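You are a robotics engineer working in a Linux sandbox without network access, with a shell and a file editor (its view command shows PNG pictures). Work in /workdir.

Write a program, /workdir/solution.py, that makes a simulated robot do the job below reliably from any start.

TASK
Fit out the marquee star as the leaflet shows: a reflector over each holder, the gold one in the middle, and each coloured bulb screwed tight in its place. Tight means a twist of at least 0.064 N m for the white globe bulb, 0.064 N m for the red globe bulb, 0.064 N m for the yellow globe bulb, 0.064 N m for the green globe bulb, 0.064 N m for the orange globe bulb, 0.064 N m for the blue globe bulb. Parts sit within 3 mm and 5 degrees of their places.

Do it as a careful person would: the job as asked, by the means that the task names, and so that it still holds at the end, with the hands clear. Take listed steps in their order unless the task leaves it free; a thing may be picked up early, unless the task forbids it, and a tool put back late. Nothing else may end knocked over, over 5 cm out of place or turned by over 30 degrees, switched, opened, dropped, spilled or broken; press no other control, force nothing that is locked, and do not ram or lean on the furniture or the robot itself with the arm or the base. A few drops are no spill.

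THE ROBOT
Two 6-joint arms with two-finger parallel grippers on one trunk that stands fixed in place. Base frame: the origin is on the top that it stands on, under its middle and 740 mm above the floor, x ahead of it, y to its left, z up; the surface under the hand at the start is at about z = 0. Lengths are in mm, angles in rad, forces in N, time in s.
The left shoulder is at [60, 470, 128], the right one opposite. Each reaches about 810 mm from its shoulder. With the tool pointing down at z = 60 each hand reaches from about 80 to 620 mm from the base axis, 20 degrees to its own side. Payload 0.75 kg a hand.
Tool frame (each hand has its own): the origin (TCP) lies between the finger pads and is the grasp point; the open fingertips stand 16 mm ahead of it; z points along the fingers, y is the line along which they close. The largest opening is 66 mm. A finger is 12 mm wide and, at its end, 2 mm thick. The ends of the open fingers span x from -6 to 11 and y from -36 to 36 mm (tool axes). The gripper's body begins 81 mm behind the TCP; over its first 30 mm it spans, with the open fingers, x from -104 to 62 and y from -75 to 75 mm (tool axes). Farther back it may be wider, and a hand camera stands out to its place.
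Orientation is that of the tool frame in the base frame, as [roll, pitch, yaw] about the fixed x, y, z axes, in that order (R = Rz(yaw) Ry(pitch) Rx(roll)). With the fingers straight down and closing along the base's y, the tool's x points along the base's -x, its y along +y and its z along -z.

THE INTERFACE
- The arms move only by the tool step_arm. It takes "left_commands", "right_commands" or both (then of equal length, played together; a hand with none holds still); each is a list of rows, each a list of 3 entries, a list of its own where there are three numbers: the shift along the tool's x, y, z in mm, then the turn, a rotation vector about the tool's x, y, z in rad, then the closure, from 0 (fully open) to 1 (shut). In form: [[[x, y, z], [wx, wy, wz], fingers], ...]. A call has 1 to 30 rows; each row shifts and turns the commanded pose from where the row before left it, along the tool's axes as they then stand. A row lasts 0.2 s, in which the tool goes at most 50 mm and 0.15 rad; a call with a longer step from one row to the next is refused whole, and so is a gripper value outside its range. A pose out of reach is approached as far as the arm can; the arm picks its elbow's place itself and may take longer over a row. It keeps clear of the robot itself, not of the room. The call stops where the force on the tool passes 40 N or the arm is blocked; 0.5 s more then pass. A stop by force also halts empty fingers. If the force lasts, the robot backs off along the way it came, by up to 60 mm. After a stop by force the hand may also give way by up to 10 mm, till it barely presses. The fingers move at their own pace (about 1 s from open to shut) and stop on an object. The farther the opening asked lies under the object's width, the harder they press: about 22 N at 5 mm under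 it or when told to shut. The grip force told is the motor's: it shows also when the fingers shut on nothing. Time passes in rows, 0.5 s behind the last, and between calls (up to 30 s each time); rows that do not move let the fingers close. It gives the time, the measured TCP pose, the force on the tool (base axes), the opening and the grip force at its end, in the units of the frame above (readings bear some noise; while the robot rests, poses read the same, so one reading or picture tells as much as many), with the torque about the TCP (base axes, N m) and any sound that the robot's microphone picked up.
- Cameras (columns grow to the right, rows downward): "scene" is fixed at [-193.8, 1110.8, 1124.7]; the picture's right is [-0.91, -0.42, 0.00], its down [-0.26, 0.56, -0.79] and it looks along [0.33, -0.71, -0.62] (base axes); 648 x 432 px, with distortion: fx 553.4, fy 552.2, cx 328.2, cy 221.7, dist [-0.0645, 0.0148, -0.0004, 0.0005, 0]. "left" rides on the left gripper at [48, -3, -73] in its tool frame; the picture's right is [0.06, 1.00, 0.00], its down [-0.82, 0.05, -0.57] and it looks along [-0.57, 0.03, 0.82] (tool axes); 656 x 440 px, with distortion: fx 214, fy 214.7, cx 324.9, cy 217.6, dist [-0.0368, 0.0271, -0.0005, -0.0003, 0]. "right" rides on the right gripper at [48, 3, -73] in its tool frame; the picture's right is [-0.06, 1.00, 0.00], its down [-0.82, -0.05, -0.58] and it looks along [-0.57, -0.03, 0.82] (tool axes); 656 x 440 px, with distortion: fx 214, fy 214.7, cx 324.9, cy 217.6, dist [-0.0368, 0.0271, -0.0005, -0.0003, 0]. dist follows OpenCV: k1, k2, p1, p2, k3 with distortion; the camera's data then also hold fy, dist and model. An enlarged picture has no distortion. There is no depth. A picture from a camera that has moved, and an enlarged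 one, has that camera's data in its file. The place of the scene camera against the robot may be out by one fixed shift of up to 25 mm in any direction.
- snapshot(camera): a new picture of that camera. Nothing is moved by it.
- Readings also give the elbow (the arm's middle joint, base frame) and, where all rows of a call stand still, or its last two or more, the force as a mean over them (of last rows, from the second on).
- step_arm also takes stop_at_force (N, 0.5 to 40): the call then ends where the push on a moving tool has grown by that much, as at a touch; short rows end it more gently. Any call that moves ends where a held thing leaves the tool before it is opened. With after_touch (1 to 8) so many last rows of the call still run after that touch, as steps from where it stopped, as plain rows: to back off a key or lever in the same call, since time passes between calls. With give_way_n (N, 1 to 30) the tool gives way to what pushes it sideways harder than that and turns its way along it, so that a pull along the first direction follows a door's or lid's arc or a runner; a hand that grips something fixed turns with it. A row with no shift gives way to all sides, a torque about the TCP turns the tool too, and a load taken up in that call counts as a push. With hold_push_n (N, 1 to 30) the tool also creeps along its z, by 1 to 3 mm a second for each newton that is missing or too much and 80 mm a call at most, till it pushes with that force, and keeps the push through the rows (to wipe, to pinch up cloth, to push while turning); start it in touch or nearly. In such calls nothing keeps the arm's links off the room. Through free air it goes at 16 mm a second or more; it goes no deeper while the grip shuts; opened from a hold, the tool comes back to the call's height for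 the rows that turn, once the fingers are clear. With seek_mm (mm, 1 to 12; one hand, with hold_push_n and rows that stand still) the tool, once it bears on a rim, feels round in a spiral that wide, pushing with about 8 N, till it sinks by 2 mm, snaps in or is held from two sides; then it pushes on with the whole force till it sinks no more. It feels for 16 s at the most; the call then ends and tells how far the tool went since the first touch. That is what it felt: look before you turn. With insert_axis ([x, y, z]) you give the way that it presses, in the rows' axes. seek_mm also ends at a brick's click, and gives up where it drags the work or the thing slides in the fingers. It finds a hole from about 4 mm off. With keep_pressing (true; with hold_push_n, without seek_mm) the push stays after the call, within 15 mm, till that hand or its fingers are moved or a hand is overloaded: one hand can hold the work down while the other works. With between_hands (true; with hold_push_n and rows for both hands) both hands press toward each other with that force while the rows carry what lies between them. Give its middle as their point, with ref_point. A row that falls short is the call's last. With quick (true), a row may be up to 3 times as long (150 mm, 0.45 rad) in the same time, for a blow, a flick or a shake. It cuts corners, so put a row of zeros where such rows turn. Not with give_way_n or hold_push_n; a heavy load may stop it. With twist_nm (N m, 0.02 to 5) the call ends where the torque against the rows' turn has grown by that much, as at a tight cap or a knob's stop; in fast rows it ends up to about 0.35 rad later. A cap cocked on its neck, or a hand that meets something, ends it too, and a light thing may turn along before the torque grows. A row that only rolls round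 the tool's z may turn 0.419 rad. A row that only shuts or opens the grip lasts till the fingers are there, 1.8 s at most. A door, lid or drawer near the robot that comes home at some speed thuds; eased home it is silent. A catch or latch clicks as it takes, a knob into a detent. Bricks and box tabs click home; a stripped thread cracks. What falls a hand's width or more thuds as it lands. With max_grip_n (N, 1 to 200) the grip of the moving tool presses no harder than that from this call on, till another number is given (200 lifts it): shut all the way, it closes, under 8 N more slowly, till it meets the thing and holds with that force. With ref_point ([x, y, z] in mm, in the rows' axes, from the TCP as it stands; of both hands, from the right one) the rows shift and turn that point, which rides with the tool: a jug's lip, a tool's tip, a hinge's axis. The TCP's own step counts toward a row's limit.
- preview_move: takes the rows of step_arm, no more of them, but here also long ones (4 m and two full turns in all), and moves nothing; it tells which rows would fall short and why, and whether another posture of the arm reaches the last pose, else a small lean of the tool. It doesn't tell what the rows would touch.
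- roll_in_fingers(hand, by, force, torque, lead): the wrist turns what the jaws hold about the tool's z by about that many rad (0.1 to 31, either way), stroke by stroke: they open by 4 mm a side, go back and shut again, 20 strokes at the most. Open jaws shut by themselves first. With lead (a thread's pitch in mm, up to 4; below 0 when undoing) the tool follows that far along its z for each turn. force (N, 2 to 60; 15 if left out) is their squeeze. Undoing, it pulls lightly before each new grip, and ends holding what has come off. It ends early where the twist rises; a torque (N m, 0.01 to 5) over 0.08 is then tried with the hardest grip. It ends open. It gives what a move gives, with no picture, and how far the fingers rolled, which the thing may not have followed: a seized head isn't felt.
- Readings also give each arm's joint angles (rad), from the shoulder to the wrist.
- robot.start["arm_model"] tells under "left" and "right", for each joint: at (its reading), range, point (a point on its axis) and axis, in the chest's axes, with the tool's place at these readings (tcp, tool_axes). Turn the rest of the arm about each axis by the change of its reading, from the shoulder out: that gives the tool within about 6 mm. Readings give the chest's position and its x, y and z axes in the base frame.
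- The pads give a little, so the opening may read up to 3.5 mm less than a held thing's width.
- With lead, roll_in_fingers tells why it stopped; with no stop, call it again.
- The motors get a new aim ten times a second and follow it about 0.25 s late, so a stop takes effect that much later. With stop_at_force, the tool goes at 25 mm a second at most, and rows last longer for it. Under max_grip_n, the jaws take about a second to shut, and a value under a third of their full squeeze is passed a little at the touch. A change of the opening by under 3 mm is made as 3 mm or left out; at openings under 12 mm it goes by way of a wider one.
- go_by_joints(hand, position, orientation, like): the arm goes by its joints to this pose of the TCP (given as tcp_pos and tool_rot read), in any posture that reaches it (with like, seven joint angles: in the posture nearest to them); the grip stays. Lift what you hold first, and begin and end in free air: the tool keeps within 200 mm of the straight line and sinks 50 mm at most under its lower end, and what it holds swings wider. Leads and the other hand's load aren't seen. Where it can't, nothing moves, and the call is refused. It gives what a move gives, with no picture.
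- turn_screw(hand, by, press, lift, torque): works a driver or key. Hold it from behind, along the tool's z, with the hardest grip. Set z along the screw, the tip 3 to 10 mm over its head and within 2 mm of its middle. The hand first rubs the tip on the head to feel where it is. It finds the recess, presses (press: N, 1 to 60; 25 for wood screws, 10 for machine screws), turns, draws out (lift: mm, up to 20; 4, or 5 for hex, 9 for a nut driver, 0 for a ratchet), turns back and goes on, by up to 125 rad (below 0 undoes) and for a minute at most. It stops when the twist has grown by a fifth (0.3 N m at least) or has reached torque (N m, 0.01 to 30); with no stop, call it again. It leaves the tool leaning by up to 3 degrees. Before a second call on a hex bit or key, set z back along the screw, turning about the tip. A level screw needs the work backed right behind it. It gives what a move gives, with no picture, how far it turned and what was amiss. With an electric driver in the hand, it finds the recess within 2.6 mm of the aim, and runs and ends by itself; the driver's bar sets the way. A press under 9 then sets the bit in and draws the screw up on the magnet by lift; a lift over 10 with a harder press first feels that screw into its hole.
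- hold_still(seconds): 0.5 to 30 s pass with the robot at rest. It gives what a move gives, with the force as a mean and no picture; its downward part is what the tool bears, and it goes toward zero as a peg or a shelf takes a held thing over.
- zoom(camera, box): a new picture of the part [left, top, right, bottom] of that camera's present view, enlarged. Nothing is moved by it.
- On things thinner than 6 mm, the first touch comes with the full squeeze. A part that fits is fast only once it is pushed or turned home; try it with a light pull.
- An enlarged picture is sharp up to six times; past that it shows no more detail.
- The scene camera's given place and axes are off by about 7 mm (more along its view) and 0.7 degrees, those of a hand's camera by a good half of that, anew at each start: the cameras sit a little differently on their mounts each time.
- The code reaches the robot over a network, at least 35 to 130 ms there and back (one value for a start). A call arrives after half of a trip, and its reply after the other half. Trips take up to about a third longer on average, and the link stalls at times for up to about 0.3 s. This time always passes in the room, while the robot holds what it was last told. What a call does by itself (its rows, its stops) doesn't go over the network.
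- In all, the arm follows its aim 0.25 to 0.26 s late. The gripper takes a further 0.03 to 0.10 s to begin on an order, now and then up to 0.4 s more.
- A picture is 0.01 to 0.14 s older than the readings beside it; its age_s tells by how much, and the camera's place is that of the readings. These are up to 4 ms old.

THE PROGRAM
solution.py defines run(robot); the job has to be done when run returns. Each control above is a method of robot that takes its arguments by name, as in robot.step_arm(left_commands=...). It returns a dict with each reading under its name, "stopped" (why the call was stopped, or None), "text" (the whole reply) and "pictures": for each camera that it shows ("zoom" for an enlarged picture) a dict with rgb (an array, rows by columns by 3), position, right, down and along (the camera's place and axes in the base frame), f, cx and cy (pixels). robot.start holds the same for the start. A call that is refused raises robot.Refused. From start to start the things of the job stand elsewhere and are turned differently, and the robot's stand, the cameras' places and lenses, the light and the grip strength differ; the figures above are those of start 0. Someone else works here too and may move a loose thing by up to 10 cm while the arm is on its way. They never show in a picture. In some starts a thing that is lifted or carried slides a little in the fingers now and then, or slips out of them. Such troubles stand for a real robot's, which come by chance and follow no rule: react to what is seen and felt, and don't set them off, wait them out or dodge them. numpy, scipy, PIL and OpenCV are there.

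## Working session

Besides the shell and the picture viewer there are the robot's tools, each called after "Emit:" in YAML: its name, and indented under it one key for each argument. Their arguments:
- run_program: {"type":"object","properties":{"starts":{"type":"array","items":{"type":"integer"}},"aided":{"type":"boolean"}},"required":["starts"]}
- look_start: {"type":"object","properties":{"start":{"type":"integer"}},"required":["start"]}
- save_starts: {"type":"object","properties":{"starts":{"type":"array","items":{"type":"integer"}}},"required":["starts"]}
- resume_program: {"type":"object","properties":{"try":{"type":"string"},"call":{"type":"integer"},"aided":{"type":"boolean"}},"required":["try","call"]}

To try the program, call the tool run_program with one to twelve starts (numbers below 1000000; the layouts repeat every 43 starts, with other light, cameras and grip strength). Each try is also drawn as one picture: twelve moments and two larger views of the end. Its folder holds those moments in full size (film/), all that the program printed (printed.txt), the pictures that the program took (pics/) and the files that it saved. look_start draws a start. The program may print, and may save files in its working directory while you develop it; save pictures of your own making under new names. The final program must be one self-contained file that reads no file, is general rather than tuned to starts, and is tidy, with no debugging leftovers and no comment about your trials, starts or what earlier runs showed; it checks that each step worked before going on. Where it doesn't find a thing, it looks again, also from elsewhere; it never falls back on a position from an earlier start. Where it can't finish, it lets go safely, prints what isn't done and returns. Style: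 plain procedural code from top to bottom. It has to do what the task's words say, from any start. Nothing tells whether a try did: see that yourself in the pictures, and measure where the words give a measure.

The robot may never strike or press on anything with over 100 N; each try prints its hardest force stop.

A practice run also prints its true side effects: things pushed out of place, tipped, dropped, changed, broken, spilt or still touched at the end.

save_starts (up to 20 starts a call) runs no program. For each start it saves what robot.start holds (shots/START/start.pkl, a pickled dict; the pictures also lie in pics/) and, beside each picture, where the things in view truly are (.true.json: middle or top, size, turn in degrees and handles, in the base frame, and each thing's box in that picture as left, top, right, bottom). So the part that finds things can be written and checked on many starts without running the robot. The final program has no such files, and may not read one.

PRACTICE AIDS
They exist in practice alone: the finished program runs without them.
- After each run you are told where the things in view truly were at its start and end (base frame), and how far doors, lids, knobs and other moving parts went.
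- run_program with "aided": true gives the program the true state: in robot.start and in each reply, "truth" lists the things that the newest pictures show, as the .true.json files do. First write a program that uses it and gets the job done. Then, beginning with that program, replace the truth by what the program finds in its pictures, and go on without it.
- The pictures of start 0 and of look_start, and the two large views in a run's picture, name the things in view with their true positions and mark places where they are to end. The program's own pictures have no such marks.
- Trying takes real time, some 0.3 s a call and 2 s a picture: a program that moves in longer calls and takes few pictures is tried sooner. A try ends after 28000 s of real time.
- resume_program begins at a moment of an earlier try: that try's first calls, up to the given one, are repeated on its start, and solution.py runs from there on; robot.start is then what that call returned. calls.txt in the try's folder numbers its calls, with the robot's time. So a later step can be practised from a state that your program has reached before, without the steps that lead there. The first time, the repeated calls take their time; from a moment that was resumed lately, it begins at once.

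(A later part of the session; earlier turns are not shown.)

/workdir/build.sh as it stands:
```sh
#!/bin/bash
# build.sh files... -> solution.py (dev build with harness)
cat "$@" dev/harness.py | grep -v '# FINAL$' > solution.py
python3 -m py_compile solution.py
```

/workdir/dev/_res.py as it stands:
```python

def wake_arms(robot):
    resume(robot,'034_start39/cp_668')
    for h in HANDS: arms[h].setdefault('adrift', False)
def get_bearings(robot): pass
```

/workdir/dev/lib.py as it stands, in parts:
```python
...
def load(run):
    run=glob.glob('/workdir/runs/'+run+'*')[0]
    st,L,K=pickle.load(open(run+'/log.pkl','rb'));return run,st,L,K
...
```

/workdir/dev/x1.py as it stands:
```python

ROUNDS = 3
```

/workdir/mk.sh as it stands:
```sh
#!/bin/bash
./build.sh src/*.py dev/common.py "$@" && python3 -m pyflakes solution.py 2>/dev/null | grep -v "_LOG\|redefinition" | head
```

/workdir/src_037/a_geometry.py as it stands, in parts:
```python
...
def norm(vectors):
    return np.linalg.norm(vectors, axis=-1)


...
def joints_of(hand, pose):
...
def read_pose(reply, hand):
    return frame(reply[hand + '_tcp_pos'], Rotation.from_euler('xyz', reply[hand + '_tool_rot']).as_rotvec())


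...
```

View /workdir/runs/038_start54/film.png

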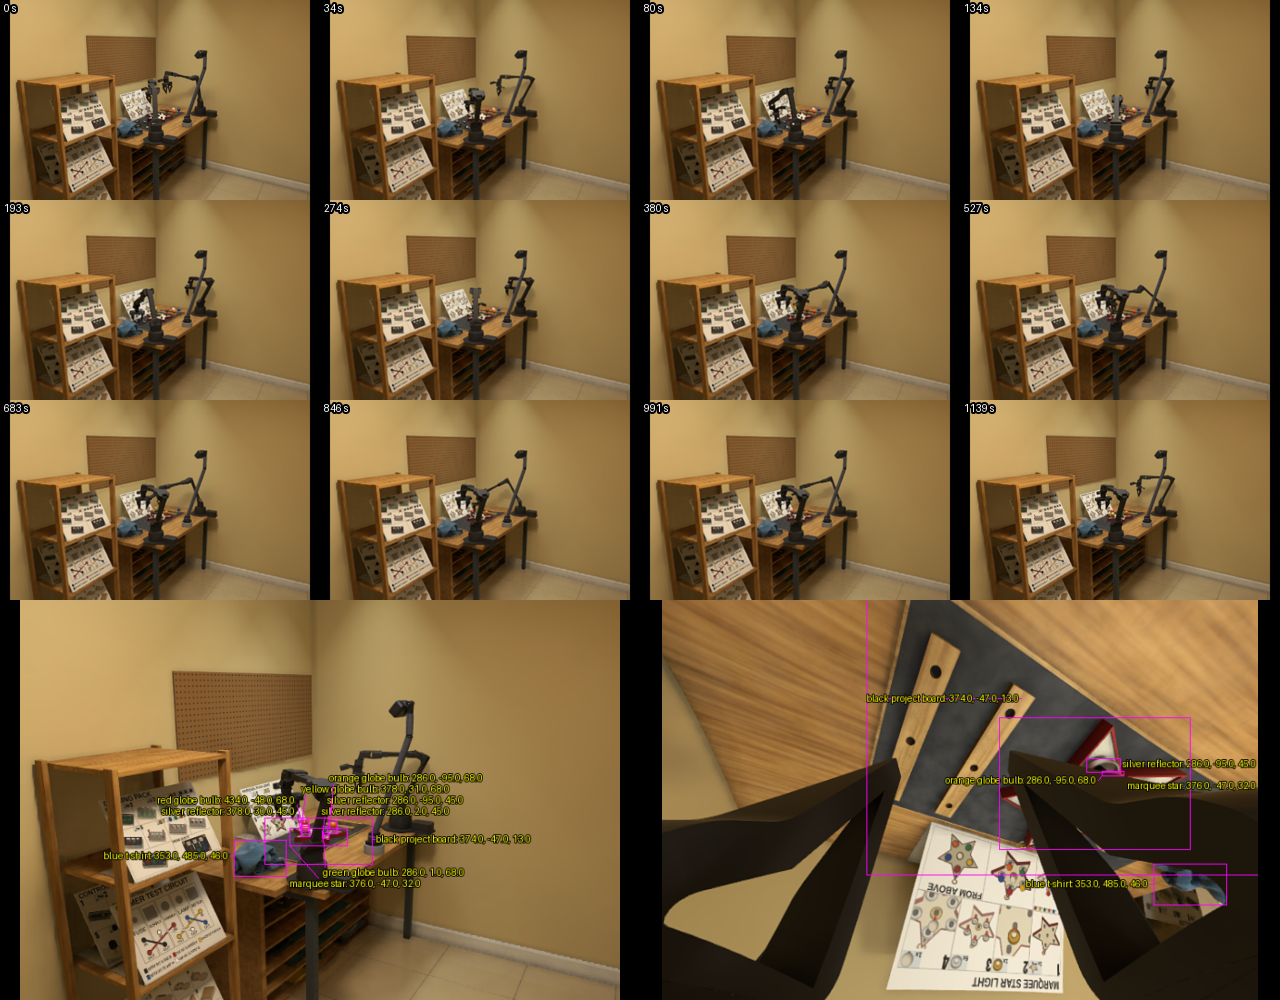

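```bash
cd /workdir; ls runs/038_start54 runs/038_start54/film; ls runs/038_start54/pics | wc -l; for s in 60 78; do echo == $s; grep -n -i "force\|stop" runs/038_start$s/calls.txt | cut -c1-260 | head -8; done; sed -n '1,4p' runs/038_start60/calls.txt | cut -c1-300
```

```text
runs/038_start54:
calls.txt
film
film.png
pics
printed.txt
solution.py

runs/038_start54/film:
00_0s.png
01_34s.png
02_80s.png
03_134s.png
04_193s.png
05_274s.png
06_380s.png
07_527s.png
08_683s.png
09_846s.png
10_991s.png
11_1139s.png
704
== 60
== 78
1 0.8 s go_by_joints
2 1.6 s go_by_joints
3 3.8 s step_arm
4 5.4 s step_arm
```

```bash
cd /workdir && ls runs/038_start54/pics/*.png | sort -t/ -k4 -n | tail -14 | tr '\n' ' '; python3 - <<'EOF'
import glob,os,cv2,numpy as np
F=sorted(glob.glob('runs/038_start54/pics/*.png'),key=lambda f:int(os.path.basename(f).split('_')[0]))
pick=F[-6:]
ims=[cv2.resize(cv2.imread(f),(656,440)) for f in pick]
for f,i in zip(pick,ims): cv2.putText(i,os.path.basename(f),(5,20),0,.7,(0,255,255),2)
cv2.imwrite('pics/m.png',np.vstack([np.hstack(ims[:3]),np.hstack(ims[3:])]))
EOF
for s in 60 78; do echo; echo == $s; grep -n "go_by_joints" runs/038_start$s/calls.txt | tr '\n' ';'; done
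```

```text
runs/038_start54/pics/985_right.png runs/038_start54/pics/986_zoom.png runs/038_start54/pics/993_left.png runs/038_start54/pics/994_zoom.png runs/038_start54/pics/996_left.png runs/038_start54/pics/997_zoom.png runs/038_start54/pics/1004_left.png runs/038_start54/pics/1005_zoom.png runs/038_start54/pics/1012_left.png runs/038_start54/pics/1013_zoom.png runs/038_start54/pics/1020_left.png runs/038_start54/pics/1021_zoom.png runs/038_start54/pics/1066_left.png runs/038_start54/pics/1067_zoom.png 
== 60
1:1 0.8 s go_by_joints;2:2 1.6 s go_by_joints;768:768 862.5 s go_by_joints;
== 78
1:1 0.8 s go_by_joints;2:2 1.6 s go_by_joints;800:800 888.5 s go_by_joints;
```

View /workdir/pics/m.png

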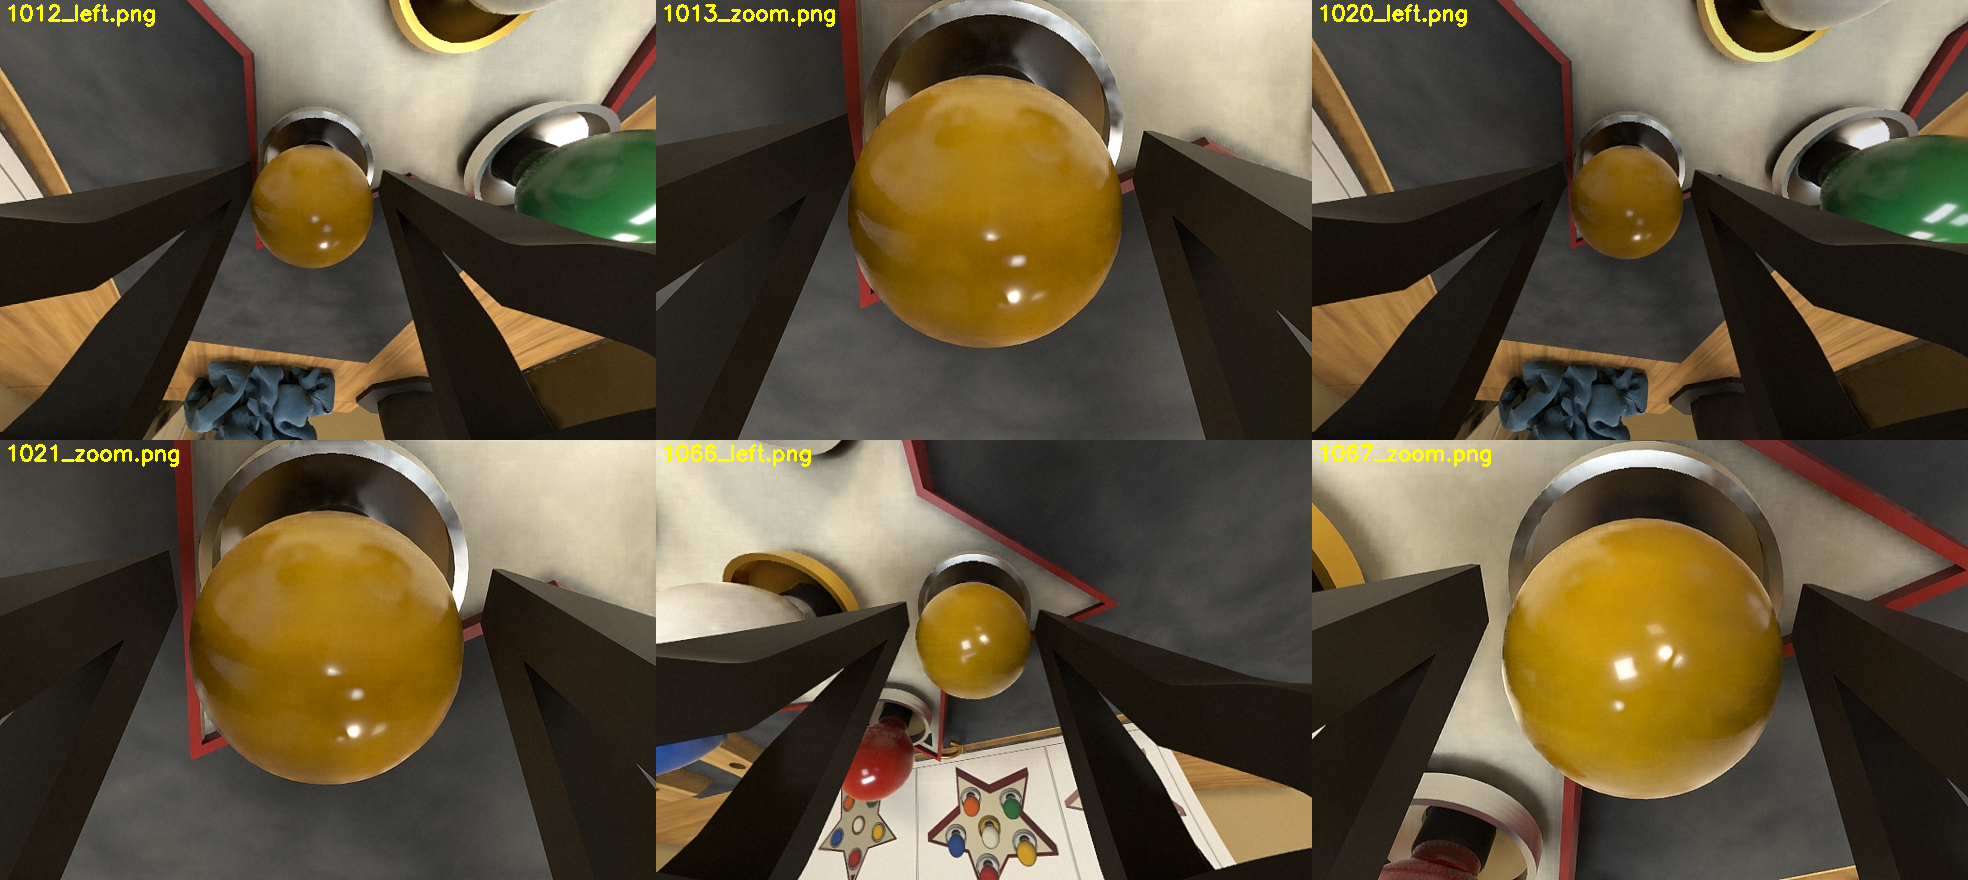

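```bash
cd /workdir && cat runs/038_start54/pics/985_right.json | head -c 600; echo; python3 - <<'EOF'
import glob,os,cv2,json,numpy as np
F=sorted(glob.glob('runs/038_start54/pics/*_right.png'),key=lambda f:int(os.path.basename(f).split('_')[0]))
good=[]
for f in F[-60:]:
    im=cv2.imread(f).astype(int);m=(im[...,0]>1.5*im[...,2])&(im[...,0]>70)&(im[...,0]>1.25*im[...,1])
    good.append((f,int(m.sum())))
print([(os.path.basename(f)[:-10],n) for f,n in good if n>800])
pick=[f for f,n in good if n>1500][-30:][::-5][:6]
ims=[cv2.imread(f) for f in pick]
for f,i in zip(pick,ims): cv2.putText(i,os.path.basename(f),(5,20),0,.7,(0,255,255),2)
while len(ims)<6: ims.append(0*ims[0])
cv2.imwrite('pics/m.png',cv2.resize(np.vstack([np.hstack(ims[:3]),np.hstack(ims[3:])]),None,fx=.75,fy=.75,interpolation=cv2.INTER_AREA))
EOF
sed -n '735,772p' runs/038_start60/calls.txt | tr '\n' ';'; echo; sed -n '768,803p' runs/038_start78/calls.txt | tr '\n' ';'
```

```text
{"position": [361.7, -40.7, 123.8], "right": [-0.9906, 0.1268, -0.053], "down": [-0.0008, 0.3804, 0.9248], "along": [0.1374, 0.9161, -0.3766], "f": 214.0, "cx": 324.9, "cy": 217.6, "fy": 214.7, "dist": [-0.0368, 0.0271, -0.0005, -0.0003, 0], "model": "radial", "age_s": 0.017}
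[('557', 3648), ('569', 1149), ('572', 1235), ('577', 1128), ('581', 1103), ('588', 1516), ('591', 1537), ('601', 1482), ('611', 1598), ('620', 1459), ('672', 2282), ('676', 4701), ('682', 1695), ('692', 1506), ('695', 945), ('703', 3432), ('706', 887), ('721', 1088), ('728', 1070), ('771', 1942), ('795', 2205), ('818', 1444)]
735 831.1 s step_arm;736 831.2 s snapshot;737 831.5 s zoom;738 833.2 s step_arm;739 833.3 s snapshot;740 833.6 s zoom;741 835.6 s step_arm;742 839.9 s step_arm;743 840.0 s snapshot;744 840.3 s zoom;745 841.9 s step_arm;746 842.7 s step_arm;747 844.9 s step_arm;748 846.1 s step_arm;749 846.2 s snapshot;750 846.5 s zoom;751 849.2 s step_arm;752 849.2 s snapshot;753 849.5 s zoom;754 850.8 s step_arm;755 850.9 s snapshot;756 851.8 s zoom;757 852.7 s step_arm;758 853.5 s step_arm;759 854.3 s step_arm;760 854.4 s snapshot;761 855.2 s zoom;762 856.2 s step_arm;763 856.3 s snapshot;764 856.5 s zoom;765 857.7 s step_arm;766 858.5 s step_arm;767 859.5 s step_arm;768 862.5 s go_by_joints;769 868.6 s step_arm;770 868.7 s snapshot;771 869.9 s step_arm;772 870.9 s step_arm;
768 850.3 s step_arm;769 855.1 s step_arm;770 855.1 s snapshot;771 855.4 s zoom;772 857.6 s step_arm;773 857.6 s snapshot;774 857.9 s zoom;775 861.0 s step_arm;776 865.0 s step_arm;777 865.1 s snapshot;778 865.3 s zoom;779 866.9 s step_arm;780 869.1 s step_arm;781 870.3 s step_arm;782 870.4 s snapshot;783 870.6 s zoom;784 876.7 s step_arm;785 876.8 s snapshot;786 877.6 s zoom;787 878.7 s step_arm;788 878.7 s snapshot;789 879.5 s zoom;790 880.6 s step_arm;791 881.4 s step_arm;792 881.5 s snapshot;793 881.8 s zoom;794 882.8 s step_arm;795 882.8 s snapshot;796 883.7 s zoom;797 885.0 s step_arm;798 885.8 s step_arm;799 886.8 s step_arm;800 888.5 s go_by_joints;801 895.3 s step_arm;802 897.1 s step_arm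;803 897.2 s snapshot;
```

View /workdir/pics/m.png

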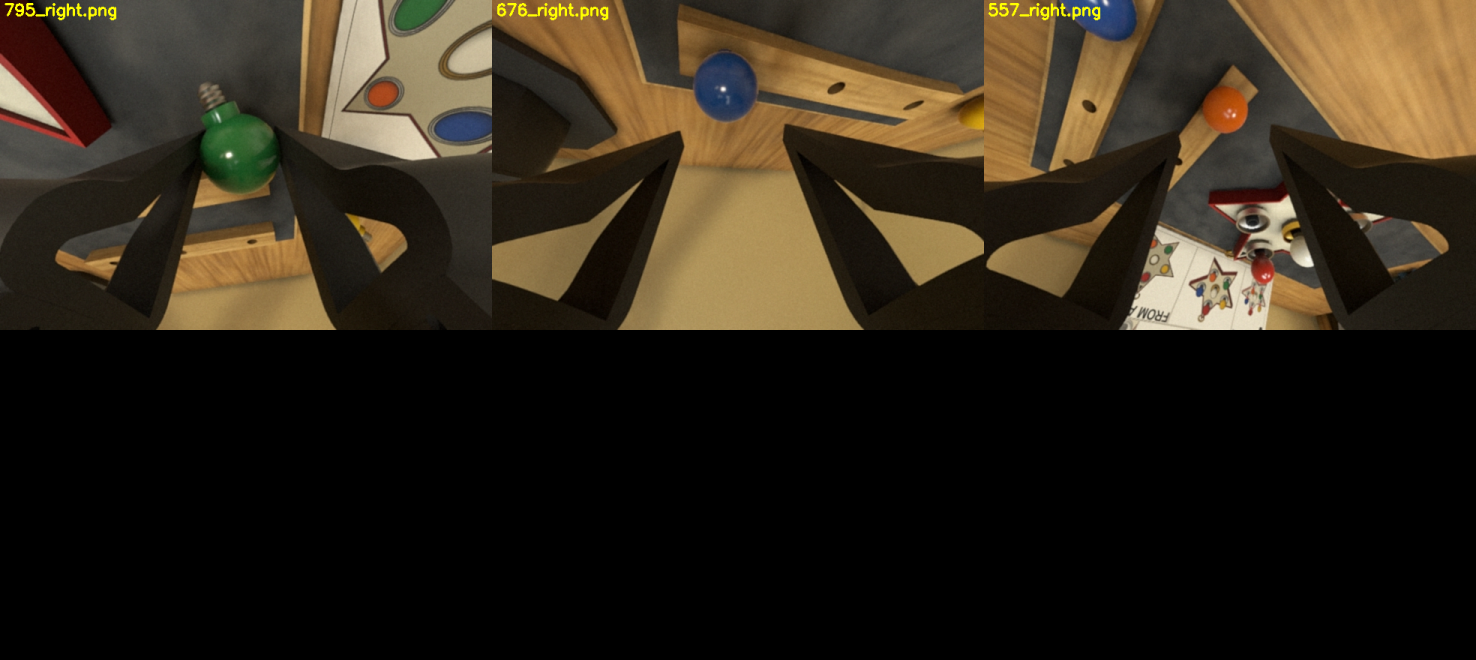

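```bash
cd /workdir && python3 - <<'EOF'
import glob,os,cv2,json,numpy as np
def num(f): return int(os.path.basename(f).split('_')[0])
def tile(F):
    ims=[cv2.resize(cv2.imread(f),(492,330),interpolation=cv2.INTER_AREA) for f in F]
    for f,i in zip(F,ims): cv2.putText(i,f.split('/')[1][4:]+' '+os.path.basename(f),(5,20),0,.6,(0,255,255),2)
    return np.hstack(ims)
F=sorted(glob.glob('runs/038_start54/pics/*.png'),key=num)
a=[f for f in F if 'zoom' not in f and 700<num(f)<780];print([os.path.basename(f) for f in a])
rows=[tile([a[1],a[-2],a[-1],[f for f in F if num(f)==985][0]])]
for s,c in ((60,764),(78,796)):
    F=sorted((f for f in glob.glob('runs/038_start%d/pics/*.png'%s) if '/000_' not in f),key=num)
    C=[int(l.split()[0]) for l in open('runs/038_start%d/calls.txt'%s) if l.split()[3] in('snapshot','zoom')]
    print(s,len(F),len(C))
    # pictures of step_arm calls may be mixed in: match by order from the end
    print([os.path.basename(f) for f in F if c-25<num(f)<c+75])
cv2.imwrite('pics/m.png',np.vstack(rows))
EOF
```

```text
['703_right.png', '706_right.png', '713_right.png', '721_right.png', '728_right.png', '771_right.png', '775_right.png', '779_right.png']
60 331 331
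['743_left.png', '744_zoom.png', '783_left.png', '784_zoom.png', '788_right.png', '789_zoom.png', '791_right.png', '792_zoom.png', '796_right.png', '797_zoom.png', '802_right.png', '803_zoom.png', '805_right.png', '806_zoom.png', '808_right.png', '809_zoom.png', '813_right.png', '814_zoom.png', '816_right.png', '817_zoom.png', '823_right.png', '829_right.png', '830_zoom.png', '832_right.png', '833_zoom.png', '836_right.png', '837_zoom.png']
78 352 352
['792_left.png', '793_zoom.png', '796_left.png', '797_zoom.png', '800_right.png', '801_zoom.png', '804_right.png', '805_zoom.png', '808_right.png', '809_zoom.png', '814_right.png', '815_zoom.png', '817_right.png', '823_right.png', '824_zoom.png', '826_right.png', '827_zoom.png', '830_right.png', '831_zoom.png', '836_right.png', '837_zoom.png', '839_right.png', '840_zoom.png', '842_right.png', '843_zoom.png', '846_right.png', '847_zoom.png', '849_right.png', '850_zoom.png', '857_right.png', '865_left.png', '866_zoom.png', '869_left.png', '870_zoom.png']
```

View /workdir/pics/m.png

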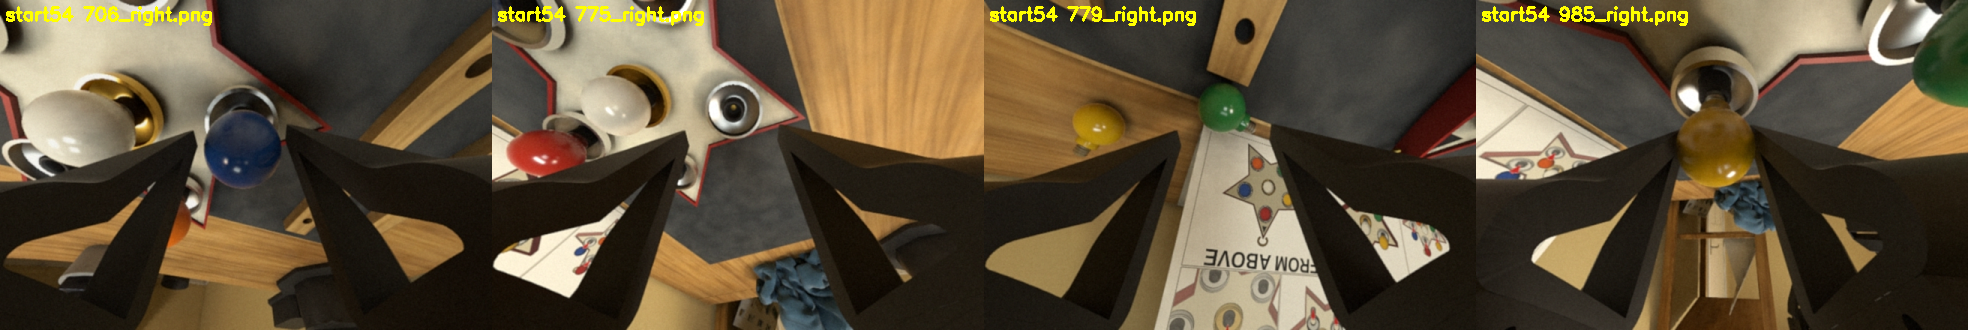

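```bash
cd /workdir && python3 - <<'EOF'
import glob,os,cv2,json,numpy as np
def num(f): return int(os.path.basename(f).split('_')[0])
def tile(F,names):
    ims=[cv2.resize(cv2.imread(f),(492,330),interpolation=cv2.INTER_AREA) for f in F]
    for n,i in zip(names,ims): cv2.putText(i,n,(5,20),0,.6,(0,255,255),2)
    return np.hstack(ims)
rows=[]
for s,cs in ((60,(755,760,763,770)),(78,(788,792,795,803))):
    F=sorted((f for f in glob.glob('runs/038_start%d/pics/*.png'%s) if '/000_' not in f),key=num)
    C=[int(l.split()[0]) for l in open('runs/038_start%d/calls.txt'%s) if l.split()[3] in('snapshot','zoom')]
    rows.append(tile([F[C.index(c)] for c in cs],['%d call %d'%(s,c) for c in cs]))
cv2.imwrite('pics/m.png',np.vstack(rows))
EOF
cat res.sh
```

```text
#!/bin/bash
# res.sh RUN CALL [extra] : dev build that resumes from a checkpoint
cat > dev/_res.py <<EOT

def wake_arms(robot):
    resume(robot,'$1/cp_$2')
    for h in HANDS: arms[h].setdefault('adrift', False)
def get_bearings(robot): pass
EOT
./mk.sh dev/_res.py $3
```

View /workdir/pics/m.png

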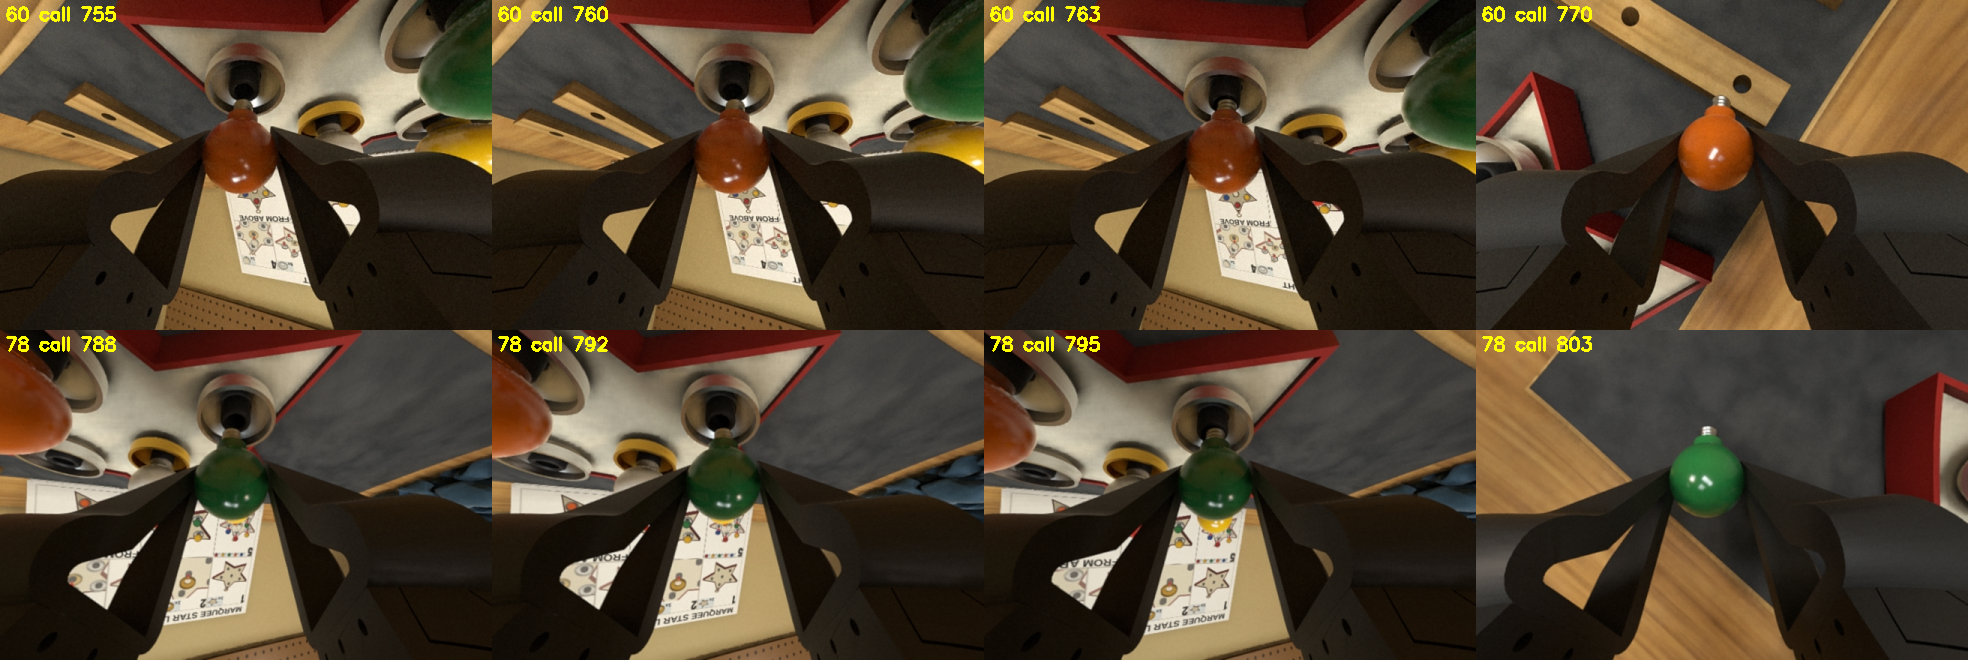

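```bash
cd /workdir && cat > t101.py <<'EOF'
exec(open('dev/lib.py').read())
import re
rows=[]
for run in sorted(glob.glob('runs/03[467]_*')):
    st,L,K=pickle.load(open(run+'/log.pkl','rb'))
    f=[f for f in glob.glob(run+'/*.txt') if 'calls' not in f and 'printed' not in f][0]
    prev=-99;k=0
    for line in open(f,errors='ignore'):
        if 'set in: globe' in line:
            c=int(line[1:].split()[0]);i=c-1
            while L[i][0]!='step_arm': i-=1
            h=[a for a in L[i][1] if a.endswith('commands')][0].split('_')[0]
            j=i-1
            while L[j][0]!='step_arm': j-=1
            k=k+1 if c-prev<8 and not 'x' else (k+1 if c-prev<=6 else 0);prev=c
            nums=[float(x) for x in re.findall(r'-?\d+\.?\d*',line.split('globe')[1])]
            F,F0=np.array(L[i][2][h+'_ft_force']),np.array(L[j][2][h+'_ft_force'])
            rows.append((norm(F),run[5:],c,h,k,F0,F,np.array(nums),joints_of(h,read_pose(L[i][2],h))))
print(len(rows),np.percentile([r[0] for r in rows],[10,50,75,90,97]),np.bincount([r[4] for r in rows]))
for r in sorted(rows,key=lambda r:-r[0])[:16]: print('%.0f'%r[0],*r[1:])
print('second')
for r in [r for r in rows if r[4]>0][:25]: print('%.0f'%r[0],*r[1:-1])
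EOF
python3 t101.py
```

```text
187 [ 3.38  6.73  8.52 10.18 11.69] [156  27   4]
14 034_start33 519 right 0 [ 1.1  0.3 -2.7] [-8.6 -9.   5.5] [ 0.09 -0.21 32.87 -0.37  0.05 -2.92] [ 0.79  0.59  1.42  0.58  1.27 -1.87]
13 036_start51 618 right 0 [ 0.4  3.4 -1.9] [ -5.1 -10.8   4.1] [-0.74  0.8  33.12 -0.33  0.53 -2.67] [ 1.34  0.91  0.87 -0.57  1.48  1.84]
12 036_start46 351 right 2 [-5.5 -8.   5.2] [-5.4 -8.2  7.6] [-0.03 -0.51 32.88 -0.46  1.22 -2.88] [ 0.83  0.55  1.51  0.55  0.71 -0.98]
12 036_start46 552 right 1 [-1.6 -2.8  8.9] [-0.3 -3.9 11.4] [ 0.38 -1.31 33.1  -0.13 -0.61 -2.69] [ 0.76  0.55  1.49  0.62  1.23 -1.78]
12 036_start39 397 right 0 [-2.7 -3.6 -3.2] [-7.1 -9.1  3.2] [ 0.13 -0.26 32.57 -0.18  0.29 -3.22] [ 0.8   0.94  0.8   0.65  1.24 -1.47]
12 036_start45 1010 right 0 [-2.5 -2.2  0.4] [-6.8 -8.   5.6] [ 0.25 -0.67 32.79  0.27 -0.03 -3.  ] [ 0.68  0.44  1.65  0.57  0.73 -1.25]
12 037_start33 614 right 0 [-3.9 -3.2  0.9] [-4.6 -9.1  5.4] [ 0.52 -0.17 32.44  0.96  0.02 -3.36] [ 0.97  0.68  1.28 -0.51  0.73  0.9 ]
11 036_start39 927 right 2 [-6.  -5.6  5.4] [-5.4 -7.5  6.7] [-0.53 -0.93 32.51 -0.53 -0.16 -3.28] [ 0.64  0.43  1.67  0.68  0.72 -1.27]
11 034_start40 869 right 0 [-3.3 -1.1 -0.7] [-7.2 -7.5  4.2] [-0.21 -0.72 32.45 -0.39  0.02 -3.35] [ 0.63  0.5   1.56  0.6   0.9  -1.32]
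11 036_start51 477 right 1 [-2.  -2.4  5.4] [-3.6  0.1 10.6] [ 0.42  0.   32.14  0.63 -0.13 -3.66] [ 1.06  0.85  0.95 -0.61  1.21  1.44]
11 037_start24 1006 right 1 [-2.3 -2.3  1.3] [-5.  -7.7  6.3] [-0.21  0.71 32.37 -0.26  0.23 -3.43] [ 0.67  0.44  1.66  0.62  0.73 -1.3 ]
11 036_start46 345 right 0 [ 1.3  1.8 -2.9] [-5.  -8.8  4.4] [ 0.32  0.85 33.83  0.14  0.43 -1.97] [ 0.83  0.54  1.51  0.56  0.7  -0.99]
11 036_start61 557 right 0 [ 0.5  3.2 -1.5] [-3.8 -6.7  7.9] [-1.03  0.4  32.85  0.14 -0.43 -2.92] [ 1.28  0.61  1.41 -0.57  1.29  1.87]
11 036_start46 348 right 1 [-5.  -8.8  4.4] [-5.5 -8.   5.2] [ 0.24 -0.03 33.7  -0.29  1.81 -2.05] [ 0.83  0.55  1.51  0.56  0.7  -0.99]
11 034_start14 379 right 0 [-0.9 -1.4  2.3] [-6.2 -8.5  1.3] [-0.23  0.24 32.73  0.76 -0.33 -3.05] [ 1.04  0.95  0.82 -0.58  1.36  1.56]
11 036_start87 650 right 0 [-3.5 -5.7 -0.5] [-5.5 -8.   4.1] [ 0.79 -0.06 32.57  0.05  1.45 -3.19] [ 0.93  0.68  1.31  0.68  0.98 -1.48]
second
8 034_start14 625 right 1 [-2.8 -2.9  0.5] [ 1.4 -1.3  7.3] [ 0.46 -0.77 32.7  -0.07  0.15 -3.09]
9 034_start30 433 right 1 [0.9 0.6 2.4] [-3.9 -5.5  5.6] [ 0.43  0.06 32.81 -0.16  1.5  -2.95]
8 034_start30 627 right 1 [-0.4 -1.1  3.3] [-1.1 -0.8  7.8] [-0.43  0.25 32.97 -0.06  0.14 -2.83]
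8 034_start33 787 right 1 [-2.9 -3.7  3. ] [-3.8 -6.   4.2] [ 0.39  1.47 33.12  0.29 -0.96 -2.59]
8 034_start39 486 right 1 [0.8 1.6 2.5] [-4.2 -6.4  2.7] [ 0.82 -0.27 32.46 -0.01  0.32 -3.32]
2 034_start39 892 right 1 [ 0.2 -1.   2.8] [-0.9 -0.6  1.6] [ 1.61  4.29 36.41 -8.41 -1.93  2.61]
10 036_start39 924 right 1 [-2.7 -3.8  3.6] [-6.  -5.6  5.4] [-0.24  0.55 33.6  -0.69 -1.01 -2.16]
11 036_start39 927 right 2 [-6.  -5.6  5.4] [-5.4 -7.5  6.7] [-0.53 -0.93 32.51 -0.53 -0.16 -3.28]
11 036_start46 348 right 1 [-5.  -8.8  4.4] [-5.5 -8.   5.2] [ 0.24 -0.03 33.7  -0.29  1.81 -2.05]
12 036_start46 351 right 2 [-5.5 -8.   5.2] [-5.4 -8.2  7.6] [-0.03 -0.51 32.88 -0.46  1.22 -2.88]
12 036_start46 552 right 1 [-1.6 -2.8  8.9] [-0.3 -3.9 11.4] [ 0.38 -1.31 33.1  -0.13 -0.61 -2.69]
11 036_start51 477 right 1 [-2.  -2.4  5.4] [-3.6  0.1 10.6] [ 0.42  0.   32.14  0.63 -0.13 -3.66]
10 036_start51 621 right 1 [ -5.1 -10.8   4.1] [-3.7 -6.5  6.7] [-0.67  0.87 33.1  -0.31  0.55 -2.7 ]
10 036_start52 490 right 1 [-0.8 -0.7  2.2] [-4.2 -7.8  4.5] [-0.63  0.27 31.84  0.09 -0.24 -3.94]
6 036_start53 348 right 1 [ 0.1 -1.8  5.3] [-1.3  0.3  5.6] [ 1.27  1.05 33.   -1.05 -0.34 -2.7 ]
7 036_start53 1142 right 1 [-1.5 -4.3  0.3] [-3.4 -5.4  3. ] [-0.5   0.49 32.34  0.09  0.13 -3.45]
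10 036_start55 298 right 1 [-0.2 -2.4  4.4] [-2.1 -2.2  9. ] [-0.75 -0.65 32.83  0.28  0.54 -2.93]
10 036_start58 632 right 1 [-2.3 -4.4  6.2] [-5.5 -5.8  6.3] [ 0.2  -1.01 33.05 -0.   -0.69 -2.74]
5 036_start59 472 right 1 [1.9 1.  2.7] [-3.8 -2.7  2.8] [-0.02 -0.34 32.57  0.07  0.67 -3.22]
10 036_start61 423 right 1 [ 3.3 -0.2  9. ] [ 3.3 -1.5  9.1] [ 0.86 -0.29 33.09 -0.45  0.83 -2.67]
9 036_start61 541 right 1 [-1.  -2.4  6.8] [-1.5 -3.6  8. ] [-1.45  0.37 33.53 -0.4  -0.13 -2.25]
7 036_start61 544 right 2 [-1.5 -3.6  8. ] [-1.9 -4.9  5. ] [-0.92  0.2  35.58  0.62 -0.07 -0.19]
7 036_start87 781 right 1 [-1.3 -5.4 -0.2] [-1.9 -6.8  1.8] [-2.72  0.05 36.37 -7.3  -5.39  1.28]
11 037_start24 1006 right 1 [-2.3 -2.3  1.3] [-5.  -7.7  6.3] [-0.21  0.71 32.37 -0.26  0.23 -3.43]
5 037_start30 384 right 1 [1.  1.3 2.4] [-0.2  1.   4.9] [-0.31  0.73 32.54  0.1   0.47 -3.26]
```

```bash
cd /workdir && cat > solution.py <<'EOF'
def run(robot):
    print(robot.start['text'][:1500])
    robot.snapshot(camera='right')
    robot.zoom(camera='right', box=[220, 60, 430, 200])
    robot.snapshot(camera='left')
EOF
python3 - <<'EOF'
import glob,os,json
def num(f): return int(os.path.basename(f).split('_')[0])
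for s,cs in ((60,(752,755,760,763)),(78,(785,788,792,795))):
    F=sorted((f for f in glob.glob('runs/038_start%d/pics/*.png'%s) if '/000_' not in f),key=num)
    C=[int(l.split()[0]) for l in open('runs/038_start%d/calls.txt'%s) if l.split()[3] in('snapshot','zoom')]
    for c in cs:
        j=json.load(open(F[C.index(c)][:-4]+'.json'));print(s,c,j['position'],j['along'],j['right'])
EOF
```

```text
60 752 [222.3, -66.5, 144.7] [0.8248, -0.4331, -0.3637] [0.457, 0.8892, -0.0223]
60 755 [221.8, -65.6, 130.2] [0.8145, -0.463, -0.3495] [0.4606, 0.8825, -0.0954]
60 760 [222.2, -64.6, 130.4] [0.8187, -0.4546, -0.3508] [0.4517, 0.887, -0.0954]
60 763 [222.2, -63.7, 120.5] [0.8194, -0.4563, -0.3469] [0.447, 0.8875, -0.1116]
78 785 [214.1, -32.4, 140.4] [0.8621, 0.3484, -0.3679] [-0.3773, 0.926, -0.0074]
78 788 [216.9, -30.7, 139.0] [0.8549, 0.3487, -0.3841] [-0.3742, 0.9273, 0.009]
78 792 [215.9, -28.0, 139.2] [0.8502, 0.3572, -0.3868] [-0.3763, 0.9261, 0.0284]
78 795 [215.9, -27.1, 131.0] [0.8483, 0.3528, -0.3949] [-0.3761, 0.9264, 0.02]
```

Emit:
resume_program:
  try: "038_start60"
  call: 765

```text
start 60: the program ran to its end; ended at 858 s after 3 calls; force stops 1, the hardest at 40 N; side effects: star bulb orange is still touched; picture: runs/039_start60/film.png
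truly, at the start (base frame, mm): gold reflector middle [374.0, 273.0, 20.0], turned -90.0 degrees; silver reflector middle [469.0, 273.0, 20.0], turned -90.0 degrees; silver reflector middle [279.0, 168.0, 20.0], turned -90.0 degrees; silver reflector middle [374.0, 168.0, 20.0], turned -90.0 degrees; silver reflector middle [495.0, 154.0, 20.0], turned 7.0 degrees; silver reflector middle [279.0, 273.0, 20.0], turned -90.0 degrees; white globe bulb middle [374.0, -367.0, 42.0], turned -90.0 degrees; red globe bulb middle [374.0, -262.0, 42.0], turned -90.0 degrees; yellow globe bulb middle [469.0, -367.0, 42.0], turned -90.0 degrees; green globe bulb middle [469.0, -262.0, 42.0], turned -90.0 degrees; orange globe bulb middle [279.0, -262.0, 42.0], turned -90.0 degrees; blue globe bulb middle [409.0, -439.0, 19.0], turned -92.0 degrees; marquee star middle [376.0, -47.0, 32.0], turned -90.0 degrees; black project board middle [374.0, -47.0, 13.0], turned -90.0 degrees; marquee star leaflet middle [648.0, -86.0, 133.0], turned -91.0 degrees; blue t-shirt middle [353.0, 484.0, 46.0], its own corners (two of the hem, then the upper outer ends) [[311.0, 386.0, 2.0], [329.0, 418.0, 1.0], [392.0, 387.0, 30.0], [379.0, 388.0, 4.0]], the middle of its top edge [374.0, 543.0, 79.0], 12% lying open
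truly, at the end (base frame, mm): gold reflector middle [352.0, -46.0, 45.0], turned -42.0 degrees; silver reflector middle [434.0, -47.0, 45.0], turned -42.0 degrees; silver reflector middle [286.0, 2.0, 45.0], turned -88.0 degrees; silver reflector middle [377.0, -124.0, 45.0], turned 4.0 degrees; silver reflector middle [378.0, 32.0, 45.0], turned -101.0 degrees; silver reflector middle [285.0, -93.0, 45.0], turned 3.0 degrees; white globe bulb middle [352.0, -46.0, 68.0], turned -79.0 degrees; red globe bulb middle [434.0, -46.0, 68.0], turned -9.0 degrees; yellow globe bulb middle [378.0, 32.0, 68.0], turned -88.0 degrees; green globe bulb middle [286.0, 3.0, 68.0], turned -91.0 degrees; orange globe bulb middle [285.0, -94.0, 75.0], turned -48.0 degrees; blue globe bulb middle [409.0, -439.0, 19.0], turned -92.0 degrees; marquee star middle [376.0, -46.0, 32.0], turned -90.0 degrees; black project board middle [374.0, -47.0, 13.0], turned -90.0 degrees; blue t-shirt middle [353.0, 484.0, 46.0], its own corners (two of the hem, then the upper outer ends) [[311.0, 386.0, 2.0], [329.0, 418.0, 1.0], [392.0, 387.0, 30.0], [379.0, 388.0, 4.0]], the middle of its top edge [374.0, 543.0, 79.0], 12% lying open; marquee star leaflet middle [648.0, -86.0, 133.0], turned -91.0 degrees
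time: 857.7
left_tcp_pos: [263.1, 349.4, 219.1]
left_tool_rot: [3.134, 0.124, 2.611]
left_ft_force: [-1.1, 0.0, -0.2]
left_torque: [-0.01, -0.15, 0.05]
left_grip_width: 51.8
left_grasp_force: 0.0
left_joint angles: [0.543, -0.489, 0.0, 2.072, -0.009, 1.436, 0.012]
left_elbow: [-15.9, 516.0, 421.1]
right_tcp_pos: [293.6, -103.9, 86.6]
right_tool_rot: [-2.955, 0.59, 2.826]
right_ft_force: [0.4, -1.7, -0.5]
right_torque: [0.15, -0.08, 0.08]
right_grip_width: 36.5
right_grasp_force: 5.6
right_joint angles: [1.257, 0.449, 0.0, 1.545, -0.586, 1.407, 1.805]
right_elbow: [117.0, -295.1, 373.1]
right joints allow a turn about the tool's z of: [1.222, -4.712]
chest position: [-0.1, -0.0, 128.0]
chest axes: [[1.0, 0.0, 0.0], [0.0, 1.0, 0.0], [0.0, 0.0, 1.0]]
stops so far: 1, the hardest at 40 N
stopped in row 1 (right hand): the force on the tool passed its limit at 40 N (the readings are from after the stop); the commanded pose is now the measured one
```

Emit:
resume_program:
  try: "038_start78"
  call: 797

```text
start 78: the program ran to its end; ended at 885 s after 3 calls; force stops 1, the hardest at 40 N; side effects: star bulb green is still touched; picture: runs/040_start78/film.png
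truly, at the start (base frame, mm): gold reflector middle [374.0, 273.0, 20.0], turned -90.0 degrees; silver reflector middle [540.0, 318.0, 15.0], turned 162.0 degrees; silver reflector middle [279.0, 168.0, 20.0], turned -90.0 degrees; silver reflector middle [372.0, 147.0, 20.0], turned -96.0 degrees; silver reflector middle [494.0, 158.0, 20.0], turned 0.0 degrees; silver reflector middle [279.0, 273.0, 20.0], turned -90.0 degrees; white globe bulb middle [374.0, -367.0, 42.0], turned -90.0 degrees; red globe bulb middle [374.0, -262.0, 42.0], turned -90.0 degrees; yellow globe bulb middle [507.0, -427.0, 20.0], turned -38.0 degrees; green globe bulb middle [516.0, -263.0, 31.0], turned -13.0 degrees; orange globe bulb middle [279.0, -262.0, 42.0], turned -90.0 degrees; blue globe bulb middle [310.0, -453.0, 20.0], turned -82.0 degrees; marquee star middle [376.0, -47.0, 32.0], turned -90.0 degrees; black project board middle [374.0, -47.0, 13.0], turned -90.0 degrees; marquee star leaflet middle [644.0, -47.0, 133.0], turned -90.0 degrees; blue t-shirt middle [353.0, 484.0, 46.0], its own corners (two of the hem, then the upper outer ends) [[311.0, 386.0, 2.0], [329.0, 418.0, 1.0], [392.0, 387.0, 30.0], [379.0, 388.0, 4.0]], the middle of its top edge [374.0, 543.0, 79.0], 12% lying open
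truly, at the end (base frame, mm): gold reflector middle [352.0, -47.0, 45.0], turned -29.0 degrees; silver reflector middle [377.0, -124.0, 45.0], turned 58.0 degrees; silver reflector middle [286.0, 2.0, 45.0], turned -36.0 degrees; silver reflector middle [285.0, -94.0, 45.0], turned -27.0 degrees; white globe bulb middle [352.0, -46.0, 68.0], turned -78.0 degrees; red globe bulb middle [434.0, -47.0, 68.0], turned -43.0 degrees; yellow globe bulb middle [378.0, 31.0, 68.0], turned 144.0 degrees; green globe bulb middle [286.0, 2.0, 75.0], turned 174.0 degrees; orange globe bulb middle [285.0, -94.0, 68.0], turned -66.0 degrees; marquee star middle [376.0, -47.0, 32.0], turned -91.0 degrees; black project board middle [374.0, -47.0, 13.0], turned -90.0 degrees; blue t-shirt middle [353.0, 484.0, 46.0], its own corners (two of the hem, then the upper outer ends) [[311.0, 386.0, 2.0], [329.0, 418.0, 1.0], [392.0, 387.0, 30.0], [379.0, 388.0, 4.0]], the middle of its top edge [374.0, 543.0, 79.0], 12% lying open; marquee star leaflet middle [644.0, -47.0, 133.0], turned -90.0 degrees
time: 885.0
left_tcp_pos: [264.5, 348.4, 222.0]
left_tool_rot: [3.126, 0.157, 2.609]
left_ft_force: [0.5, -0.4, 1.2]
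left_torque: [0.08, 0.16, 0.02]
left_grip_width: 51.8
left_grasp_force: 0.0
left_joint angles: [0.553, -0.506, 0.0, 2.077, -0.019, 1.414, 0.023]
left_elbow: [-18.9, 519.1, 419.0]
right_tcp_pos: [288.7, 1.7, 93.2]
right_tool_rot: [-3.124, 0.551, -2.697]
right_ft_force: [0.8, 2.8, -0.4]
right_torque: [-0.13, -0.03, -0.08]
right_grip_width: 38.1
right_grasp_force: 7.5
right_joint angles: [1.271, 0.408, 0.0, 1.562, -0.545, 0.869, 1.124]
right_elbow: [111.1, -304.0, 379.9]
right joints allow a turn about the tool's z of: [1.92, -4.189]
chest position: [-0.1, 0.0, 128.1]
chest axes: [[1.0, 0.0, 0.0], [0.0, 1.0, 0.0], [0.0, 0.0, 1.0]]
stops so far: 1, the hardest at 40 N
stopped in row 1 (right hand): the force on the tool passed its limit at 40 N (the readings are from after the stop); the commanded pose is now the measured one
```

```bash
cd /workdir && cp final_038.py solution.py && ls -d runs/039* runs/04*
```

```text
runs/039_start60
runs/040_start78
```

```bash
cd /workdir && ./mk.sh dev/x1.py
```

```text
(no output)
```

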